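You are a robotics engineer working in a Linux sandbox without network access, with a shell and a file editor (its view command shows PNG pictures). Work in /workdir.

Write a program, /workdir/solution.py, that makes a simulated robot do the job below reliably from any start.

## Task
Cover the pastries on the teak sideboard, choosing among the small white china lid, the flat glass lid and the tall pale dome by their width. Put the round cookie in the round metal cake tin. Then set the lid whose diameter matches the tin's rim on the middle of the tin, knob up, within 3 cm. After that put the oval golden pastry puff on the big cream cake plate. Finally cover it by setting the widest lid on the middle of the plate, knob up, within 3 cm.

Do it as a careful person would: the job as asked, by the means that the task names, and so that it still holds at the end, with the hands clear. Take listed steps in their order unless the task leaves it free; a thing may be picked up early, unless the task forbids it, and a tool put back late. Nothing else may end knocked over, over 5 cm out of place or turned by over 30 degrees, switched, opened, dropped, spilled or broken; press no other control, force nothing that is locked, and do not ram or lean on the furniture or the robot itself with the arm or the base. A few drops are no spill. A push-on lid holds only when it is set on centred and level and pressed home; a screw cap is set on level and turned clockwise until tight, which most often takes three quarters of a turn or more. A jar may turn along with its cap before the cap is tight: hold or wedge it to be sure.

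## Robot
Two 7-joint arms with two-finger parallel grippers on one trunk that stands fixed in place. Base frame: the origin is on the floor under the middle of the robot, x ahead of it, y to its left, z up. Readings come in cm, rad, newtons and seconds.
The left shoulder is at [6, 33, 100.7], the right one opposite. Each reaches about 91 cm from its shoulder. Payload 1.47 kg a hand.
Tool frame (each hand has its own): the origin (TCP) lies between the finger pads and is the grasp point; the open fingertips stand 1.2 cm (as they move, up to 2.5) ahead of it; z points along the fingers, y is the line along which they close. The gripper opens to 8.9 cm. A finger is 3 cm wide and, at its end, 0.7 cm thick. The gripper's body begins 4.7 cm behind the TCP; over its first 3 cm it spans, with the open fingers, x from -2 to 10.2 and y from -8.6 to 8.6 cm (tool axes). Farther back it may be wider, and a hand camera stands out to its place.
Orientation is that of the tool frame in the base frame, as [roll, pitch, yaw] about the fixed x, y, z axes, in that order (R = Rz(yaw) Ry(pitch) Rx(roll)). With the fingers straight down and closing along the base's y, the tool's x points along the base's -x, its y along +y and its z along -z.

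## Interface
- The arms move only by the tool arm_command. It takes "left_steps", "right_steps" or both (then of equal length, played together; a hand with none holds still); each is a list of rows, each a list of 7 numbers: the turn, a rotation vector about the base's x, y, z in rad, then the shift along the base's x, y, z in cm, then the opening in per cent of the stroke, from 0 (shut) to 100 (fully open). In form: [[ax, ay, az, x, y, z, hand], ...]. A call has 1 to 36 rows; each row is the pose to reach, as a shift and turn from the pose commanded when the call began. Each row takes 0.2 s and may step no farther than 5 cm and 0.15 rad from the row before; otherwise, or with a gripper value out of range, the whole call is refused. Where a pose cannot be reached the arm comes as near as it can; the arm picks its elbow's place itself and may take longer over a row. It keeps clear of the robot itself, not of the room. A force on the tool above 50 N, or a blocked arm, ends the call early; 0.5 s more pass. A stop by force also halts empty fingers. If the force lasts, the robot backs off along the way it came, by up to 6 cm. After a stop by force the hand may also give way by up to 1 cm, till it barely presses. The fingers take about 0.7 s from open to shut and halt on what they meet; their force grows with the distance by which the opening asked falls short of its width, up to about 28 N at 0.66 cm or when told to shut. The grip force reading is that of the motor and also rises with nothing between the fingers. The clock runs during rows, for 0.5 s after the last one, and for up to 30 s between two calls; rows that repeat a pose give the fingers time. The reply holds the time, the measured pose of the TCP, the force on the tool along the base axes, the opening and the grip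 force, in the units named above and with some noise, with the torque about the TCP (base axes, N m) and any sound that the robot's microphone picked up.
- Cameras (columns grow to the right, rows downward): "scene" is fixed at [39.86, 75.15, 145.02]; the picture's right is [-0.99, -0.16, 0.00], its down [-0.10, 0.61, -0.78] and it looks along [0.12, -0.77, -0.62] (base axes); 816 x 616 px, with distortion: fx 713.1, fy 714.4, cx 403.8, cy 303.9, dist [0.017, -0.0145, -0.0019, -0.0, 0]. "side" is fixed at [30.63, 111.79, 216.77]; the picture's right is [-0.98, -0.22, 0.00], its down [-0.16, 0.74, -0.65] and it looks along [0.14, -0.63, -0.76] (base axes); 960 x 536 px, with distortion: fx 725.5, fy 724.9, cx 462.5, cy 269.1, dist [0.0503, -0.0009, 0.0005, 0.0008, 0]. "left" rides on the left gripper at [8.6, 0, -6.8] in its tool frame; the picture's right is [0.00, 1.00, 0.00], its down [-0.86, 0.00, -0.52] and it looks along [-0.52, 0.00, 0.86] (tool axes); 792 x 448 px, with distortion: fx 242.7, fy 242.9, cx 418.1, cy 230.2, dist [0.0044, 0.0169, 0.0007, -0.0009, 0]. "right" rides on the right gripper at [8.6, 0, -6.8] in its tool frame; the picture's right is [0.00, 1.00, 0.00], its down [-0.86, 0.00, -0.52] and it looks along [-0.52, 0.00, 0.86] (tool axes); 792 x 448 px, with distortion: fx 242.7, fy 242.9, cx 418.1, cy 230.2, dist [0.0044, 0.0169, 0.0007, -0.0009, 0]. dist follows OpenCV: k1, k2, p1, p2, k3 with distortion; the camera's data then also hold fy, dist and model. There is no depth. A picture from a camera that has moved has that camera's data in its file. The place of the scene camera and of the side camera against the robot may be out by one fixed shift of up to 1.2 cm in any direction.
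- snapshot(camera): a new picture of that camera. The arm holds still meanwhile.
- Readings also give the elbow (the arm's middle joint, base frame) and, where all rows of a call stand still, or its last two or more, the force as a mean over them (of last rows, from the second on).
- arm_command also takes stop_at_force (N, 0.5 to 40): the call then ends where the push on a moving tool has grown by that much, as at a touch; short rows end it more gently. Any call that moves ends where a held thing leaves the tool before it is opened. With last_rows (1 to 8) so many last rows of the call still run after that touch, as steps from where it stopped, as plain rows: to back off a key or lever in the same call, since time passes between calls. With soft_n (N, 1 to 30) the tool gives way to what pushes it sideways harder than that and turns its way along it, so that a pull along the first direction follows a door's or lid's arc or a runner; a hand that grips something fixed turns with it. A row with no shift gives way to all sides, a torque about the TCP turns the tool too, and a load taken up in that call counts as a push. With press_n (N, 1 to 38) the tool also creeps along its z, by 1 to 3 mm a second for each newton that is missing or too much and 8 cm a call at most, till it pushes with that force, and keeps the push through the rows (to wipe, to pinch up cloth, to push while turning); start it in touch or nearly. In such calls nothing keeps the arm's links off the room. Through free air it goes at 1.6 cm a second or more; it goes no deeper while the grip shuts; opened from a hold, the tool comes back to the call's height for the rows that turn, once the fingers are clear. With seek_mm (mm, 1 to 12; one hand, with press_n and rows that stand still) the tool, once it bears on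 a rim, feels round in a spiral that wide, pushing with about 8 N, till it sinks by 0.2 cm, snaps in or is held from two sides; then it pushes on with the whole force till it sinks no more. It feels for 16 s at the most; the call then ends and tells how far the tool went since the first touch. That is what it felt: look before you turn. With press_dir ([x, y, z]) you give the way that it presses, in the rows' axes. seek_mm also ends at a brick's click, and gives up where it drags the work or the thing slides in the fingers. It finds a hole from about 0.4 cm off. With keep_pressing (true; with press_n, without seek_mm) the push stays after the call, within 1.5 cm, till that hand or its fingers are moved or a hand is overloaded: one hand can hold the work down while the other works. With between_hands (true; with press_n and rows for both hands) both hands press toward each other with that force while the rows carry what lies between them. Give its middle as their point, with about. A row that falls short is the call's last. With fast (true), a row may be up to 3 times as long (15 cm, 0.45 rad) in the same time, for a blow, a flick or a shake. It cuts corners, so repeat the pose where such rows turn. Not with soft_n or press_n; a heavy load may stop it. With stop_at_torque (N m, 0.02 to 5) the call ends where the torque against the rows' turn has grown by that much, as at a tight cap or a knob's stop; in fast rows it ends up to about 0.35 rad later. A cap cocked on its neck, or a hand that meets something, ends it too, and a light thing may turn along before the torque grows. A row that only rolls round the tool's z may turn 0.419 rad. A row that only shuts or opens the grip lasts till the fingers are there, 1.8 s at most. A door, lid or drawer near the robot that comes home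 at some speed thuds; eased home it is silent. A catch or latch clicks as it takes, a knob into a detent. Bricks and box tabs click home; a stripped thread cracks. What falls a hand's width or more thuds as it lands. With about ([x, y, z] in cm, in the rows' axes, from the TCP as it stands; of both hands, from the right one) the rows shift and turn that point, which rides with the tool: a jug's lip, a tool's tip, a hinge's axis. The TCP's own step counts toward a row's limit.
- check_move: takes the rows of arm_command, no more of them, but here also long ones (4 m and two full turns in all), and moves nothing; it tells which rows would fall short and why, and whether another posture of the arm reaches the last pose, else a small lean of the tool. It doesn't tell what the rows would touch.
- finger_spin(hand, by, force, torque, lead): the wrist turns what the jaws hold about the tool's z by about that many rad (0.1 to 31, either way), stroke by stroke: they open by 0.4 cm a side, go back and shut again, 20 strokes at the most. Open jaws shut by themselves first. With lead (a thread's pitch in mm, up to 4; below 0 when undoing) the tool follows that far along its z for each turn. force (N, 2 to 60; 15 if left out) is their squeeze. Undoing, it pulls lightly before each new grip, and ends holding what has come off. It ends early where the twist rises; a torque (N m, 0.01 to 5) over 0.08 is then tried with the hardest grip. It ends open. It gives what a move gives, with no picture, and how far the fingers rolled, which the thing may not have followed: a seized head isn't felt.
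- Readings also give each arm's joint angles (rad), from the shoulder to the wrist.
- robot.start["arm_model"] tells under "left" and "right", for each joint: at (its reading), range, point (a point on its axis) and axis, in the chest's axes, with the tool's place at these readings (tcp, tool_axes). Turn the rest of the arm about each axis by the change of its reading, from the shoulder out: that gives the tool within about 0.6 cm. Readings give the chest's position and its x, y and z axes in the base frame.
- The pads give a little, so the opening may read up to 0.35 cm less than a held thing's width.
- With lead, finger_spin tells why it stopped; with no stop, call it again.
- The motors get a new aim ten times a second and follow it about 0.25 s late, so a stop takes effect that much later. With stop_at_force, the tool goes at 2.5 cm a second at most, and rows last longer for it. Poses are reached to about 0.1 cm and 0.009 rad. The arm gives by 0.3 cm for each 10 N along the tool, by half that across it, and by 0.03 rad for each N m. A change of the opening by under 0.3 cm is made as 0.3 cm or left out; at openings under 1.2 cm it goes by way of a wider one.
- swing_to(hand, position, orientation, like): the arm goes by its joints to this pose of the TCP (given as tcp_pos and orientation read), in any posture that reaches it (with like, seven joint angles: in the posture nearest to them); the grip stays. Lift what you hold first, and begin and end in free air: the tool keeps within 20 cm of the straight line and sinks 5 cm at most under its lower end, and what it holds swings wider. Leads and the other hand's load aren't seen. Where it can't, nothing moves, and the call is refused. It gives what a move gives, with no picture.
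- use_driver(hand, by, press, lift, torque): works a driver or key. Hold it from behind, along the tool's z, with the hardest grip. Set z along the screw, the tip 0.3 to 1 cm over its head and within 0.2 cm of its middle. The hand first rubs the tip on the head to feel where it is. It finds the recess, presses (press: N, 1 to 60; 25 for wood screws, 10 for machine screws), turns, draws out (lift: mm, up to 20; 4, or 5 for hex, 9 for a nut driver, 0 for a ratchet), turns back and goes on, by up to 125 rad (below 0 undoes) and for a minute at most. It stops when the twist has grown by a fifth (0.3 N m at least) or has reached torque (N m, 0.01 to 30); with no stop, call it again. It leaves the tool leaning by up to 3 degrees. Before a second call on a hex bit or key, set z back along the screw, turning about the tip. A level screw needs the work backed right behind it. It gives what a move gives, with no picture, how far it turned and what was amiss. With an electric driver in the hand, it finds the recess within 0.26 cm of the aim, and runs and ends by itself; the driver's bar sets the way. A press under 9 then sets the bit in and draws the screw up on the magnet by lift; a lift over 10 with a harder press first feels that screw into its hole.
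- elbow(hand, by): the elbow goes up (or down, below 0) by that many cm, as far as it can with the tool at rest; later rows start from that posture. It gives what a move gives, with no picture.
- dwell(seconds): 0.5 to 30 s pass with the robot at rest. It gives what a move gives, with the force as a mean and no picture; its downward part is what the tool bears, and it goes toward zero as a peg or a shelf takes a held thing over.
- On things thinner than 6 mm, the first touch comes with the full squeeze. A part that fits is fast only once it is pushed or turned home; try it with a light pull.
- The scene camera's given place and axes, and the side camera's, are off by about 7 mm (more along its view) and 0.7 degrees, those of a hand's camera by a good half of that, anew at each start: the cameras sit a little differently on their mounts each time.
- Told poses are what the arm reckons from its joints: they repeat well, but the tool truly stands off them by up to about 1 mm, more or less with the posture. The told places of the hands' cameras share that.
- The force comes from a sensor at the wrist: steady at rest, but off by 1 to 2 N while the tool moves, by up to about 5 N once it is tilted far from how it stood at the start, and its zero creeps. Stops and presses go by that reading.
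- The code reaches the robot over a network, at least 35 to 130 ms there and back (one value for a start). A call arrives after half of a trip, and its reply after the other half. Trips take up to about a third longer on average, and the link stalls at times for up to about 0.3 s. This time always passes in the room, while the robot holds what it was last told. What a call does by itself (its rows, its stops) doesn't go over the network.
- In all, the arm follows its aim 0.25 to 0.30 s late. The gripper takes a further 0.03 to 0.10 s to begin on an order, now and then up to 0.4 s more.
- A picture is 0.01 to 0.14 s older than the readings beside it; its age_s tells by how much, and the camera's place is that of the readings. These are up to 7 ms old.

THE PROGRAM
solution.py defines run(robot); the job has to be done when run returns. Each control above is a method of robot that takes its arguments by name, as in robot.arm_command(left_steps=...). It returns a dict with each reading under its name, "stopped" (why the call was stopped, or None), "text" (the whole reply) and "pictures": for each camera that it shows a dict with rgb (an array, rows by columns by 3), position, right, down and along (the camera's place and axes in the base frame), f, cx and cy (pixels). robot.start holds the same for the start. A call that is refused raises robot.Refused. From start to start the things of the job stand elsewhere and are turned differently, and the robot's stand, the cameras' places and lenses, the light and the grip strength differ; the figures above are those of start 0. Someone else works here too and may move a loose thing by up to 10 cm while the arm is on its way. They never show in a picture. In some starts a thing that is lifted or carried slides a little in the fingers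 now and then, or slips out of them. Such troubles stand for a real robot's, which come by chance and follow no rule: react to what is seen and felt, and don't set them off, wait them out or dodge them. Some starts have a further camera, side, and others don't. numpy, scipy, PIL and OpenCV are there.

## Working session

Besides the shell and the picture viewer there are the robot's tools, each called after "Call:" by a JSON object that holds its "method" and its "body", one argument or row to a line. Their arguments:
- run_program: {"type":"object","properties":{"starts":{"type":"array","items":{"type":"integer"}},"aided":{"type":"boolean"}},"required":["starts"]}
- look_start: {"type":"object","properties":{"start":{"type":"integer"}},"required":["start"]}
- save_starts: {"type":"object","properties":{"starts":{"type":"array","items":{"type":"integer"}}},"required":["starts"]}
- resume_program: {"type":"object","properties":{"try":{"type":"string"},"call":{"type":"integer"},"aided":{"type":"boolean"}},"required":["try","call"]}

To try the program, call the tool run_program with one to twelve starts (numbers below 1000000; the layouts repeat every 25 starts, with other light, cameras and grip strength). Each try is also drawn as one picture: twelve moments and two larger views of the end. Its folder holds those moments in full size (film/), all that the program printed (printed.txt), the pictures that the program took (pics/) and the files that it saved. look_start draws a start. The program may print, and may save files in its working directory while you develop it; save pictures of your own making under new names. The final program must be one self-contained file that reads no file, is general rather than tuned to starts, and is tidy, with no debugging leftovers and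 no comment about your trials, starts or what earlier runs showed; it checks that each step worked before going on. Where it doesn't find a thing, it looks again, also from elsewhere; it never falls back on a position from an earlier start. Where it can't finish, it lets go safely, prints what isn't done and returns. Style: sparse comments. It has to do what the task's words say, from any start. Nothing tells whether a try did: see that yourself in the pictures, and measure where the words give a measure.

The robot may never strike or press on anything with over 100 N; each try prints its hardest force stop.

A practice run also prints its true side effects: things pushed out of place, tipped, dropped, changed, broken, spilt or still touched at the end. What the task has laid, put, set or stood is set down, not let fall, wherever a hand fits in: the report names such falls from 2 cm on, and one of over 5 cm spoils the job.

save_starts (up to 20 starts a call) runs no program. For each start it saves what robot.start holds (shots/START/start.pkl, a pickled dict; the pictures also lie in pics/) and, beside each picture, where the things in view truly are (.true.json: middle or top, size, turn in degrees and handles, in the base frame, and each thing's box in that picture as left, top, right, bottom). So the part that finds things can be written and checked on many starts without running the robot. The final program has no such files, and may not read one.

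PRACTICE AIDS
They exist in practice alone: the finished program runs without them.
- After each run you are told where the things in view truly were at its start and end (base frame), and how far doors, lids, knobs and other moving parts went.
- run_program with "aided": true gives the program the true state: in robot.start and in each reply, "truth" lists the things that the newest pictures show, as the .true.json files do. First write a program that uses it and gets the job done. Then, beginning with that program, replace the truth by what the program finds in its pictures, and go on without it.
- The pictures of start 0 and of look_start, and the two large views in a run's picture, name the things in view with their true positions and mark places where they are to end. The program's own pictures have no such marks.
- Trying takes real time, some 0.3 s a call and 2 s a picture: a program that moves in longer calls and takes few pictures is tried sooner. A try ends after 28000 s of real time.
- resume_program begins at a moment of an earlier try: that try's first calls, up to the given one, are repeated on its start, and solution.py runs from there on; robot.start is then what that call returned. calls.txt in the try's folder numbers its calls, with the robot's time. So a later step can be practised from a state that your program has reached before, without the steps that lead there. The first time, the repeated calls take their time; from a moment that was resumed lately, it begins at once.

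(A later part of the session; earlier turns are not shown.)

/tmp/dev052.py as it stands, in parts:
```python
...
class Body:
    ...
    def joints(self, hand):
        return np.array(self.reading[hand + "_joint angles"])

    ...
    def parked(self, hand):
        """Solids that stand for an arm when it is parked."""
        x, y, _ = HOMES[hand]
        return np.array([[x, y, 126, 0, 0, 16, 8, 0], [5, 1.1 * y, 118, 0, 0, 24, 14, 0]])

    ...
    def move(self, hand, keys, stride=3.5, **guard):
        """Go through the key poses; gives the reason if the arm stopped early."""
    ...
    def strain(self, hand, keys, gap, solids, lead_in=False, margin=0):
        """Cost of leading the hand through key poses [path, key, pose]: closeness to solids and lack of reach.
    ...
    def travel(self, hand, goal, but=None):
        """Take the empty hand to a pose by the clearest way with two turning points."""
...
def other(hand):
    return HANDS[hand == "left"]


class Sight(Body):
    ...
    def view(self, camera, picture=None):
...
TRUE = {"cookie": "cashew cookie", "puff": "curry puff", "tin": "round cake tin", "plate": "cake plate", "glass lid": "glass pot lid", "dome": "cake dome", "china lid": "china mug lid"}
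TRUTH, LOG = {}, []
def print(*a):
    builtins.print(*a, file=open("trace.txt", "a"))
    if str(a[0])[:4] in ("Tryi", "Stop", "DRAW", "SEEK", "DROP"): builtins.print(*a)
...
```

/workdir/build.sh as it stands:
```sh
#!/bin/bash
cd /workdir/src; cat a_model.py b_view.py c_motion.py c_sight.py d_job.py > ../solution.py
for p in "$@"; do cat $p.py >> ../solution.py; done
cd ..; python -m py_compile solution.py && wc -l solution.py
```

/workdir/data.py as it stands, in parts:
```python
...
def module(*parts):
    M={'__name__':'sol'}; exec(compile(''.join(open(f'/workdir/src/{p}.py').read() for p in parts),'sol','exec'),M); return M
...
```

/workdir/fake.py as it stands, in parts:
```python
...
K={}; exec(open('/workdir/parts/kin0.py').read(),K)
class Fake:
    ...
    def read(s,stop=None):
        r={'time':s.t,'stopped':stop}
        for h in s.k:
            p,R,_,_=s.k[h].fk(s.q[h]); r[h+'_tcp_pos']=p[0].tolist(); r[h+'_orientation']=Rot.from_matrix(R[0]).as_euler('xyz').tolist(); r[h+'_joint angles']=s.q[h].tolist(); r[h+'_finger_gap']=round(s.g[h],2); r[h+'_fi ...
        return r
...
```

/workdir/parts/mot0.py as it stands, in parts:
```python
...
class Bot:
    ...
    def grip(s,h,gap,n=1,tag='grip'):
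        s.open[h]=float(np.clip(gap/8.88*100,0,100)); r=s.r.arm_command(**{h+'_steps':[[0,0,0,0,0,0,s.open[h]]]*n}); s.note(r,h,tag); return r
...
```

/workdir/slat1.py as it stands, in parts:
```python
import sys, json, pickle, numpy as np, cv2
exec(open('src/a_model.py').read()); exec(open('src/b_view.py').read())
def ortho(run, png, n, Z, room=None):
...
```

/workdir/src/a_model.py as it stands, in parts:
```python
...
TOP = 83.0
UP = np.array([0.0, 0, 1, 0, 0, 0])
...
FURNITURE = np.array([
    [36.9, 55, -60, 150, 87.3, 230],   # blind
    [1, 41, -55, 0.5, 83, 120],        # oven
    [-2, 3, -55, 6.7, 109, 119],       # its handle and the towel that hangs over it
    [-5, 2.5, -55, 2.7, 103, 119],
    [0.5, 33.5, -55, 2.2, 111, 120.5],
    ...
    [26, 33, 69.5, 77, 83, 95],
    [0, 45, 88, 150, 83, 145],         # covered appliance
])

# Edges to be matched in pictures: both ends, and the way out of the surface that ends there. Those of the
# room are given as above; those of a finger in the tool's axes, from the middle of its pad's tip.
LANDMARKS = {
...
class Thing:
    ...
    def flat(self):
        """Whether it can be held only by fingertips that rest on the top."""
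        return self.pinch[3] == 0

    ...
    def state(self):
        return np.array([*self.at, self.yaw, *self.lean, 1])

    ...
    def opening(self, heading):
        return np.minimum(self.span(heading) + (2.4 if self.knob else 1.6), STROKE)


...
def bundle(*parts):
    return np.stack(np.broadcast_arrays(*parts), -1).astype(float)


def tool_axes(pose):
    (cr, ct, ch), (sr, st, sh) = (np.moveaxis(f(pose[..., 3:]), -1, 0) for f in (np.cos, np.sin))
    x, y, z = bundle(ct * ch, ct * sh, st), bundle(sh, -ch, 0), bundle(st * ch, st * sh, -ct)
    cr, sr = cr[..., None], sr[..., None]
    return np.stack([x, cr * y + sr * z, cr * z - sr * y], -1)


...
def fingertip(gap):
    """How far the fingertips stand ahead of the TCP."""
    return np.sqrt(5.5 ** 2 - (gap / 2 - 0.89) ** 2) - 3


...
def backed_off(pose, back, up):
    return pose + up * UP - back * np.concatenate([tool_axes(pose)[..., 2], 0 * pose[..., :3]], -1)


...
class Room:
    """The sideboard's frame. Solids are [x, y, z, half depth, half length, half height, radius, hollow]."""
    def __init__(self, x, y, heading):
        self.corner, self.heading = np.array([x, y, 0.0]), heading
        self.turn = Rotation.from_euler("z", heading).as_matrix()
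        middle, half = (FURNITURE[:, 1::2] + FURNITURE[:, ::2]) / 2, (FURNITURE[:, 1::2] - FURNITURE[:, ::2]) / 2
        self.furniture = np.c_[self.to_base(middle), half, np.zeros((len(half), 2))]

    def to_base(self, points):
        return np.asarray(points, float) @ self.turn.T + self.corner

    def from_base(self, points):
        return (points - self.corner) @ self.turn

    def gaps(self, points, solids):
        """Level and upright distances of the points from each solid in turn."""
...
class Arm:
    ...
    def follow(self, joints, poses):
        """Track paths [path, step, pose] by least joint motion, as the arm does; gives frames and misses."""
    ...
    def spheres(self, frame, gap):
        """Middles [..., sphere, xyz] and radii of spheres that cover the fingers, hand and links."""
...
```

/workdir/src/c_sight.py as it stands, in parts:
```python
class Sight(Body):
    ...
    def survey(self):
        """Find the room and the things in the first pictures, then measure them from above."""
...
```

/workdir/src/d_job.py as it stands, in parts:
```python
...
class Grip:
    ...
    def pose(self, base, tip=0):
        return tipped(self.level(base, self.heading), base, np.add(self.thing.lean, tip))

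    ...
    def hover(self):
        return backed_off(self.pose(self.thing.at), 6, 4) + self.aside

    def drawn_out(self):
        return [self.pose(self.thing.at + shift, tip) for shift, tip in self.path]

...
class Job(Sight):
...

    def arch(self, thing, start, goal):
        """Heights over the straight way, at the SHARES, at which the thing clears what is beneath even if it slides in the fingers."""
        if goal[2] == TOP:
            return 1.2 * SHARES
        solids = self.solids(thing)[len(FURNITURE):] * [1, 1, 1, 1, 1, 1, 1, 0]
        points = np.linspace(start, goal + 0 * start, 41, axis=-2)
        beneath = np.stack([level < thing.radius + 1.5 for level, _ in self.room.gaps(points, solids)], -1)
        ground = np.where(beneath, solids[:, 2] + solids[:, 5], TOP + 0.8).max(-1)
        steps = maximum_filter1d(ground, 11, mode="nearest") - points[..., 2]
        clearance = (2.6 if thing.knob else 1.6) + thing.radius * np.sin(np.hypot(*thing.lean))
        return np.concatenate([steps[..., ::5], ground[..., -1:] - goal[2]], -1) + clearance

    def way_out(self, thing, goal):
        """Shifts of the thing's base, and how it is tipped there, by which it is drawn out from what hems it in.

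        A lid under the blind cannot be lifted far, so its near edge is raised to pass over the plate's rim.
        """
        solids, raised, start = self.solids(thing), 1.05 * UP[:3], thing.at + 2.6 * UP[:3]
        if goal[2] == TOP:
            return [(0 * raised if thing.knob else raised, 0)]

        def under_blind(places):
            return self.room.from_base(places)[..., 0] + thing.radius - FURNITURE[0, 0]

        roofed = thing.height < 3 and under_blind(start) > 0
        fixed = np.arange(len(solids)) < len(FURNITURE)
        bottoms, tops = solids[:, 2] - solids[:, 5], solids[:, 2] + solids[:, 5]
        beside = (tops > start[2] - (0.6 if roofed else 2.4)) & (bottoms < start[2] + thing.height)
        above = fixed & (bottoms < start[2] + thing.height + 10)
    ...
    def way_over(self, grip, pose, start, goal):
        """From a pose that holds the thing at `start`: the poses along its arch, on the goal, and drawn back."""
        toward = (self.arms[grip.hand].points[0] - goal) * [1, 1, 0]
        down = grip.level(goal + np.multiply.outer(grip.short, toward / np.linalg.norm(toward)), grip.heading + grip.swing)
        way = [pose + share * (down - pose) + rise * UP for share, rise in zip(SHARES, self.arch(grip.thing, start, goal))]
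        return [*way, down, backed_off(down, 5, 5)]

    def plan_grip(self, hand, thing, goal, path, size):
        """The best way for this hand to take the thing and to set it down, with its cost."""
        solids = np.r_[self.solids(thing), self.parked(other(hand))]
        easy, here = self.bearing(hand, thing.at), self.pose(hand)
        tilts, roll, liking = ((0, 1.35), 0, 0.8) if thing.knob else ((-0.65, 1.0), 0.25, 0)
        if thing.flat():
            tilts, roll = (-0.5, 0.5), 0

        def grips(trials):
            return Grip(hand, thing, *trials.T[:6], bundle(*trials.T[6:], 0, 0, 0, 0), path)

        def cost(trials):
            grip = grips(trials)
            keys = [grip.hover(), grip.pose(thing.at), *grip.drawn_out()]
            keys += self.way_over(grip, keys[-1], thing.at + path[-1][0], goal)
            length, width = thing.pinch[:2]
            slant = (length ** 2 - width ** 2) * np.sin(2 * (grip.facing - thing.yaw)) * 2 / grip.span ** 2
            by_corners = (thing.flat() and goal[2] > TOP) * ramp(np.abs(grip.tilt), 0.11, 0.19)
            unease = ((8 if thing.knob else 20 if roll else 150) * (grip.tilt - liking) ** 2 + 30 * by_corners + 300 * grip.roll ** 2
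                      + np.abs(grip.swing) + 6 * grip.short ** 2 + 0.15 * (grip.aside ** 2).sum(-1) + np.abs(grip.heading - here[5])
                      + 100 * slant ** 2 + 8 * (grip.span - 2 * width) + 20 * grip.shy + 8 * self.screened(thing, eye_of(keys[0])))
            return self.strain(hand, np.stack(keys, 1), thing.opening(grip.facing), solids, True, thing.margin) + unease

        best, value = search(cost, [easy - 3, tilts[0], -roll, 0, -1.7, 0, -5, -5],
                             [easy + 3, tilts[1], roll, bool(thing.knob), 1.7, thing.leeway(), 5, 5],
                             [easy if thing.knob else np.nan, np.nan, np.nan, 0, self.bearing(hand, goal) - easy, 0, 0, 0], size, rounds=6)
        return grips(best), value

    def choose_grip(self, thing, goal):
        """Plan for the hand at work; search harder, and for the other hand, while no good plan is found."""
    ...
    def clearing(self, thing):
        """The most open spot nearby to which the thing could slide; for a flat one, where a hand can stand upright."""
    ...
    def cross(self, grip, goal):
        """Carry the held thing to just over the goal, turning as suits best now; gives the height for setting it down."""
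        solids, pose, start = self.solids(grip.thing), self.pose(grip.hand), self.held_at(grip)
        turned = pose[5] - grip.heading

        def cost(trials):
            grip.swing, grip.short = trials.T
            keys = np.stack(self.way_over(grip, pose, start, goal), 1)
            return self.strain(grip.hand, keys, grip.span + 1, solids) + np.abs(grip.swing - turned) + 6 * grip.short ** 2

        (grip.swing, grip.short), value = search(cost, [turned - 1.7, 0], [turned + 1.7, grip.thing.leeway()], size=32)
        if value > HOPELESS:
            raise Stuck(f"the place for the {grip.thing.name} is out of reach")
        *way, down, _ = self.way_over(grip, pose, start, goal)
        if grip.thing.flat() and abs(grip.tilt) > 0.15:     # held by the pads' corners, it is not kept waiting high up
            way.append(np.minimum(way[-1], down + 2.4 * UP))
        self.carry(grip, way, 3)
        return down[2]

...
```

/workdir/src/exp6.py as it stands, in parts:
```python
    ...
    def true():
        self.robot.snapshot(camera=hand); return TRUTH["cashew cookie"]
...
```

```bash
cd /workdir && cp -r src bak/src_089 && cp bak/src_074/d_job.py src/d_job.py && python - <<'E'
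def sub(f,a,b):
    s=open(f).read(); assert s.count(a)==1,(f,a,s.count(a)); open(f,'w').write(s.replace(a,b))
A,D,S='src/a_model.py','src/d_job.py','src/c_sight.py'
sub(D,'''        *way, down, _ = self.way_over(grip, pose, start, goal)
''','''        *way, down, _ = self.way_over(grip, pose, start, goal)
        if grip.thing.flat() and abs(grip.tilt) > 0.15:     # held by the pads' corners, it is not kept waiting high up
            way.append(np.minimum(way[-1], down + 2.4 * UP))
''')
sub(A,'''    [0, 45, 88, 150, 83, 145],         # covered appliance
])
''','''    [0, 45, 88, 150, 83, 145],         # covered appliance
])
SLATS = 32.15 + 7.7 * np.arange(-4, 7)     # front edges of the blind's slats, left of the oven's side
OPEN_BLIND = np.array([[41, 55, -60, 150, 86.8, 230], *([37.1, 41, edge - 0.2, edge + 0.7, 86.8, 230] for edge in SLATS)])
''')
sub(A,'''        middle, half = (FURNITURE[:, 1::2] + FURNITURE[:, ::2]) / 2, (FURNITURE[:, 1::2] - FURNITURE[:, ::2]) / 2
        self.furniture = np.c_[self.to_base(middle), half, np.zeros((len(half), 2))]
''','''        self.furniture, self.open_blind = self.boxes(FURNITURE), self.boxes(OPEN_BLIND)

    def boxes(self, spans):
        middle, half = (spans[:, 1::2] + spans[:, ::2]) / 2, (spans[:, 1::2] - spans[:, ::2]) / 2
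        return np.c_[self.to_base(middle), half, np.zeros((len(half), 2))]
''')
sub(D,'''    def arch(self, thing, start, goal):''','''    def obstacles(self, thing, goal):
        """To draw a lid out over the top, the fingers may reach between the blind's slats."""
        solids = self.solids(thing)
        return np.r_[solids[1:], self.room.open_blind] if thing.knob and goal[2] == TOP else solids

    def arch(self, thing, start, goal):''')
sub(D,'''            return [(0 * raised if thing.knob else raised, 0)]
''','''            behind = max(0, self.room.from_base(thing.at)[0] + 2 - FURNITURE[0, 0])
            return [(-behind * self.room.turn @ [1, 0.2, 0] if thing.knob else raised, 0)]
''')
sub(D,'''        solids = np.r_[self.solids(thing), self.parked(other(hand))]
        easy,''','''        solids = np.r_[self.obstacles(thing, goal), self.parked(other(hand))]
        easy,''')
sub(D,'''        solids, pose, start = self.solids(grip.thing), self.pose''','''        solids, pose, start = self.obstacles(grip.thing, goal), self.pose''')
E
cat > deep.py <<'E'
import sys,time,numpy as np
from fake import *
np.set_printoptions(precision=1,suppress=True,linewidth=200)
n=int(sys.argv[1]); M=module('a_model','b_view','c_motion','c_sight','d_job'); r=Fake(n,M); J=M['Job']
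J.view=lambda *a:None; J.fit=lambda self,t,*a:(r.true[t.name].state(),1,1); J.find_room=lambda self,v:setattr(self,'room',r.room); J.align_with_things=lambda *a:None
j=J(r); r.job=j; j.survey(); lid=j.things[5]
print(n,j.hand,[(t.name,r.room.from_base(t.at)[:2].round(1)) for t in j.things[2:]])
def clear(g,goal,gap):
    keys=[g.hover(),g.pose(lid.at),*g.drawn_out()]; K=np.stack([j.pose(g.hand),*keys])[None]; arm=j.arms[g.hand]
    P=np.concatenate([M['between'](K[:,:2],9,.5),M['between'](K[:,1:],.5,.5)],1); skip=M['between'](K[:,:2],9,.5).shape[1]-1
    fr,miss=arm.follow(j.joints(g.hand),P); mid,rad=arm.spheres([f[:,skip:] for f in fr],np.array([[gap]]))
    return min((M['outside'](*gp)-rad).min() for gp in j.room.gaps(mid,j.room.open_blind))
for v in eval(sys.argv[2]):
    row=[]
    for u in (36.5,37.5,38.5,39.7):
        lid.at=j.room.to_base([u,v,83])
        if any(np.linalg.norm((lid.at-o.at)[:2])<o.radius+9 for o in j.things if o is not lid): row.append(' '*37+'.'); continue
        spot=j.clearing(lid); g,c=j.choose_grip(lid,spot)
        row.append('%s%4d h%4d t%3d shy%3.1f cl%4.1f %4.1f |'%(g.hand[0],min(9999,c),np.degrees(g.heading-j.room.heading),np.degrees(g.tilt),g.shy,clear(g,spot,lid.opening(0)),clear(g,spot,3.5)))
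    print('%4.1f'%v,*row,flush=True)
E
export OMP_NUM_THREADS=1 OPENBLAS_NUM_THREADS=1; (python deep.py 20 "np.arange(32.2,40,0.96)" > /tmp/d1.txt & python deep.py 10 "np.arange(32.2,40,0.96)" > /tmp/d2.txt; wait); cat /tmp/d1.txt /tmp/d2.txt
```

```text
20 left [('tin', array([13.5, 30.7])), ('plate', array([17.5, 55.7])), ('china lid', array([ 6.5, 72.7])), ('glass lid', array([33.5, 31.7])), ('dome', array([27.2, 11.7]))]
32.2 l  45 h -12 t 53 shy0.0 cl 0.0  0.0 | l  78 h -24 t 57 shy0.7 cl-0.0 -0.3 | l 216 h -20 t 61 shy0.1 cl-0.6 -0.6 | l 348 h -20 t 60 shy0.8 cl-1.1 -1.0 |
33.2 l  41 h -26 t 60 shy0.0 cl 0.1  0.4 | l  62 h -18 t 57 shy0.0 cl-0.0 -0.0 | l 147 h -18 t 55 shy1.0 cl-0.3 -0.3 | l 305 h -13 t 57 shy0.9 cl-0.9 -0.9 |
34.1 l  37 h -25 t 55 shy0.0 cl 0.1 -0.2 | l  57 h -15 t 53 shy0.2 cl 0.0 -0.5 | l  93 h -12 t 53 shy1.0 cl-0.0 -0.7 | l 171 h  -8 t 54 shy1.0 cl-0.4 -1.1 |
35.1 l  44 h -20 t 49 shy0.2 cl 0.0 -0.7 | l 114 h  -9 t 48 shy0.0 cl-0.5 -0.9 | l 174 h   3 t 45 shy0.4 cl-0.5 -1.2 | l 190 h   3 t 45 shy0.6 cl-0.5 -1.8 |
36.0 l  63 h -15 t 52 shy0.9 cl-0.3  0.4 | l 184 h   3 t 45 shy0.6 cl-0.8  0.0 | l 250 h  -4 t 44 shy1.0 cl-1.0 -0.1 | l 328 h  -1 t 50 shy0.9 cl-1.3 -0.8 |
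37.0 l  60 h  12 t 36 shy0.6 cl-0.0 -0.1 | l 196 h  12 t 43 shy0.0 cl-0.8 -0.5 | l 226 h -25 t 63 shy0.9 cl-1.0 -1.2 | l 246 h -16 t 48 shy0.9 cl-1.2 -1.7 |
38.0 l  39 h  -1 t 48 shy0.1 cl-0.1 -1.0 | l  53 h  -3 t 53 shy0.2 cl-0.4 -1.0 | l  72 h  -2 t 58 shy0.4 cl-0.5 -1.3 | l 135 h   3 t 47 shy0.8 cl-0.5 -1.3 |
38.9 l  33 h  -4 t 53 shy0.0 cl 0.2 -0.6 | l  46 h  -7 t 58 shy0.2 cl 0.1 -0.7 | l  64 h -12 t 61 shy0.6 cl 0.1 -0.9 | l 159 h  -7 t 64 shy0.8 cl-0.3 -1.0 |
39.9 l  27 h  -2 t 56 shy0.0 cl 0.7  0.5 | l  39 h  -4 t 58 shy0.0 cl-0.0 -0.0 | l  59 h  -7 t 60 shy0.8 cl 0.1  0.1 | l 120 h  -4 t 65 shy0.8 cl-0.1 -0.4 |
10 right [('tin', array([13.5, 30.7])), ('plate', array([17.5, 55.7])), ('china lid', array([ 6.5, 72.7])), ('glass lid', array([33.5, 31.7])), ('dome', array([27.2, 11.7]))]
32.2 r 112 h  26 t 50 shy0.8 cl 0.0  0.0 | r 251 h  27 t 51 shy0.9 cl-0.6 -0.6 | r 391 h  41 t 36 shy0.1 cl-2.4 -2.4 | r 506 h  38 t 39 shy0.2 cl-2.4 -2.4 |
33.2 r  99 h  44 t 31 shy0.4 cl-0.1 -1.0 | r 198 h  47 t 37 shy0.1 cl-0.9 -1.0 | r 295 h  31 t 39 shy0.0 cl-2.3 -2.3 | r 397 h  23 t 40 shy0.6 cl-2.0 -2.0 |
34.1 r  80 h  20 t 32 shy0.2 cl-0.1 -0.9 | r 120 h  24 t 39 shy0.3 cl-0.6 -1.0 | r 150 h  22 t 41 shy0.3 cl-0.8 -1.0 | r 270 h  13 t 43 shy0.8 cl-1.3 -1.3 |
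35.1 r 105 h -13 t 39 shy0.6 cl-0.1 -0.5 | r 179 h  -7 t 41 shy0.1 cl-0.3 -0.9 | r 208 h  23 t 43 shy0.2 cl-1.0 -1.4 | r 244 h  10 t 44 shy0.8 cl-0.7 -1.5 |
36.0 r 128 h -10 t 34 shy0.7 cl-0.1  0.4 | r 216 h   7 t 38 shy1.0 cl-0.8 -0.0 | r 321 h  26 t 42 shy0.5 cl-1.3 -1.6 | r 367 h  19 t 41 shy0.5 cl-1.3 -1.6 |
37.0 r  76 h  12 t 36 shy0.7 cl-0.0 -0.1 | r 238 h  12 t 40 shy0.1 cl-1.0 -0.7 | r 295 h   9 t 40 shy0.9 cl-1.0 -0.7 | r 364 h  -2 t 41 shy0.8 cl-1.2 -1.5 |
38.0 r  94 h  20 t 47 shy0.2 cl 0.0 -0.7 | r 152 h  15 t 45 shy0.7 cl-0.2 -1.0 | r 183 h   4 t 43 shy0.4 cl-0.3 -1.3 | r 341 h   3 t 44 shy0.2 cl-1.0 -1.6 |
38.9 r 152 h  31 t 47 shy0.7 cl-0.4 -0.3 | r 232 h -46 t 65 shy0.0 cl-1.2 -1.2 | r 291 h -34 t 62 shy0.6 cl-0.9 -1.0 | r 417 h   6 t 45 shy0.4 cl-1.3 -1.3 |
39.9 r  62 h  -2 t 66 shy0.5 cl 1.8  0.6 | r 208 h -28 t 68 shy0.6 cl-1.0 -0.5 | r 350 h -28 t 58 shy0.2 cl-1.4 -0.9 | r 454 h -20 t 60 shy0.5 cl-1.4 -1.4 |
```

```bash
cd /workdir && cat > src/exp10.py <<'E'


# development only: try ways of sliding the lid
def do(self):
    self.survey()
    self.room = Room(40.5, -35.7, 0)
    lid, hand = self.things[5], "left"
    for tilt, heading, lead, gap, press in [(1.0, 0.05, 0.3, 0, 12), (1.0, 0.05, 0.3, 0, 25)]:
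        t = TRUTH[TRUE[lid.name]]["centre"]; lid.at = np.array([*t[:2], TOP])
        spot = lid.at + [-lead, 0, 4.4]
        touch = backed_off(bundle(*spot, 0, tilt, heading), fingertip(gap), 0)
        touch[:3] += 1.5 * np.sign(tilt) * tool_axes(touch)[..., 0]
        keys = np.stack([backed_off(touch, 6, 2), backed_off(touch, 1.5, 1.5), touch + 0.8 * UP, touch, touch - [3, 0, 0, 0, 0, 0]])
        cost = self.strain(hand, keys[None], gap, self.obstacles(lid, lid.at), True)[0]
        print("DRAW try", tilt, heading, lead, gap, press, "cost", cost)
        if cost > 150: continue
        self.asked[hand] = gap
        try: self.travel(hand, keys[0])
        except Stuck as e: print("DRAW", e); continue
        self.view(hand)
        self.move(hand, [keys[1], keys[2], touch - 1.0 * UP], stride=0.4, stop_at_force=3)
        self.view(hand)
        self.move(hand, [self.pose(hand)] * 5, press_n=press, press_dir=[0, 0, -1])
        for _ in range(4):
            self.move(hand, self.pose(hand) - [0.4, 0.04, 0, 0, 0, 0], stride=0.1, press_n=press, press_dir=[0, 0, -1])
        self.move(hand, [self.pose(hand) + 1.5 * UP, backed_off(self.pose(hand), 4, 4)])
        self.view("scene"); print("DRAW now", TRUTH[TRUE[lid.name]]["centre"])
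Job.do = do
E
./build.sh dev aided_tail exp9 exp10
```

```text
1360 solution.py
```

Call:
{"method": "resume_program", "body": {
  "try": "083_start6120",
  "call": 40,
  "aided": true
}}

```text
start 6120: the program ran to its end; ended at 96 s after 26 calls; force stops 0; side effects: none; picture: runs/090_start6120/film.png
truly, at the start (base frame, cm): cashew cookie middle [51.8, -18.4, 83.4], turned -115.0 degrees; round cake tin middle [54.0, -5.0, 86.0], turned -90.0 degrees; glass pot lid middle [74.0, -4.0, 85.2], turned -90.0 degrees; curry puff middle [46.9, -28.5, 84.3], turned -136.0 degrees; cake plate middle [58.0, 20.0, 83.9], turned -90.0 degrees; cake dome middle [67.7, -24.0, 89.5], turned -90.0 degrees; china mug lid middle [47.0, 37.0, 84.5], turned -90.0 degrees; drinking glass middle [56.0, 45.0, 88.8], turned -90.0 degrees
truly, at the end (base frame, cm): cashew cookie middle [54.0, -4.4, 83.7], turned -117.0 degrees; round cake tin middle [54.0, -5.0, 86.0], turned -90.0 degrees; glass pot lid middle [73.9, 0.4, 85.2], turned -89.0 degrees; curry puff middle [46.9, -28.5, 84.3], turned -136.0 degrees; cake plate middle [58.0, 20.0, 83.9], turned -90.0 degrees; cake dome middle [67.7, -24.0, 89.5], turned -90.0 degrees; big black oven door middle [43.0, -62.3, 103.1], turned to 0.0 degrees (shut 0.0, open 88.0); drinking glass middle [70.0, 37.0, 88.8], turned -90.0 degrees; pink towel middle [51.4, -66.0, 117.3], its own corners [[40.9, -33.8, 103.7], [42.1, -100.9, 104.9], [72.2, -98.2, 113.3], [72.1, -34.3, 113.0]], 69% lying open; china mug lid middle [47.0, 37.0, 84.5], turned -90.0 degrees; thai tea box middle [53.2, -2.1, 52.1], turned -82.0 degrees
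truly, parts that move: big black oven door turns from 0 (shut) to 88 (open) degrees: 0 at the start, 0 to 0 on the way, 0 at the end
DRAW try 1.0 0.05 0.3 0 12 cost 25.336129317153613
DRAW now [76.5, 0.5, 85.2]
DRAW try 1.0 0.05 0.3 0 25 cost 16.577776036865526
DRAW now [73.9, 0.4, 85.2]
```

```bash
cd /workdir && grep -vE 'FIT|SEED' runs/090_start6120/trace.txt | cut -c1-150
```

```text
DRAW try 1.0 0.05 0.3 0 12 cost 25.336129317153613
#5 64.1 l n3 [71.59  0.39 95.18] [-0. 58.  3.] F[-0.8, 0.5, 0.6] gap 0.0 20.1N  
#7 69.2 l n22 [76.69  0.46 89.95] [-0. 58.  3.] F[-0.3, 0.0, 1.0] gap 0.0 20.2N in row 22 (left hand): the force on the tool changed by as much as was
#9 71.0 l n5 [76.68  0.47 89.93] [-1. 58.  4.] F[-5.8, 2.1, 11.9] gap 0.0 19.0N  
#10 72.7 l n5 [76.67  0.47 89.92] [-1. 58.  3.] F[4.7, -1.0, 10.9] gap 0.0 18.2N  
#11 74.4 l n5 [76.35  0.44 89.91] [-0. 58.  3.] F[5.6, 0.3, 11.3] gap 0.0 18.6N  
#12 76.0 l n5 [75.95  0.45 89.9 ] [-0. 58.  4.] F[4.9, 0.2, 12.0] gap 0.0 19.2N  
#13 77.7 l n5 [75.57  0.43 89.91] [-0. 58.  4.] F[4.8, 0.2, 11.8] gap 0.0 18.9N  
#14 79.1 l n3 [71.65  0.21 94.72] [ 0. 57.  3.] F[-0.5, 0.2, 0.3] gap 0.0 20.5N  
DRAW now [76.5, 0.5, 85.2]
DRAW try 1.0 0.05 0.3 0 25 cost 16.577776036865526
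#16 80.7 l n3 [69.92  0.07 95.28] [ 0. 57.  2.] F[-0.4, 0.4, 0.6] gap 0.0 20.3N  
#18 85.9 l n23 [75.04  0.51 89.93] [-1. 57.  4.] F[-0.4, 0.0, 1.3] gap 0.0 20.2N in row 22 (left hand): the force on the tool changed by as much as wa
#20 87.7 l n5 [75.04  0.5  89.88] [-1. 59.  4.] F[-8.4, 3.9, 23.3] gap 0.0 18.5N  
#21 89.4 l n5 [75.04  0.47 89.88] [-2. 59.  5.] F[-1.3, 2.1, 23.8] gap 0.0 19.5N  
#22 91.0 l n5 [75.01  0.48 89.86] [-2. 60.  5.] F[7.7, 0.7, 24.1] gap 0.0 18.5N  
#23 92.7 l n5 [74.72  0.49 89.87] [-2. 60.  5.] F[9.8, 0.6, 25.0] gap 0.0 19.2N  
#24 94.4 l n5 [73.87  0.02 89.87] [-2. 60.  5.] F[2.2, -1.5, 25.9] gap 0.0 18.7N  
#25 95.8 l n3 [69.95  0.18 93.38] [-0. 57.  3.] F[-0.3, 0.5, 0.3] gap 0.0 20.1N  
DRAW now [73.9, 0.4, 85.2]
```

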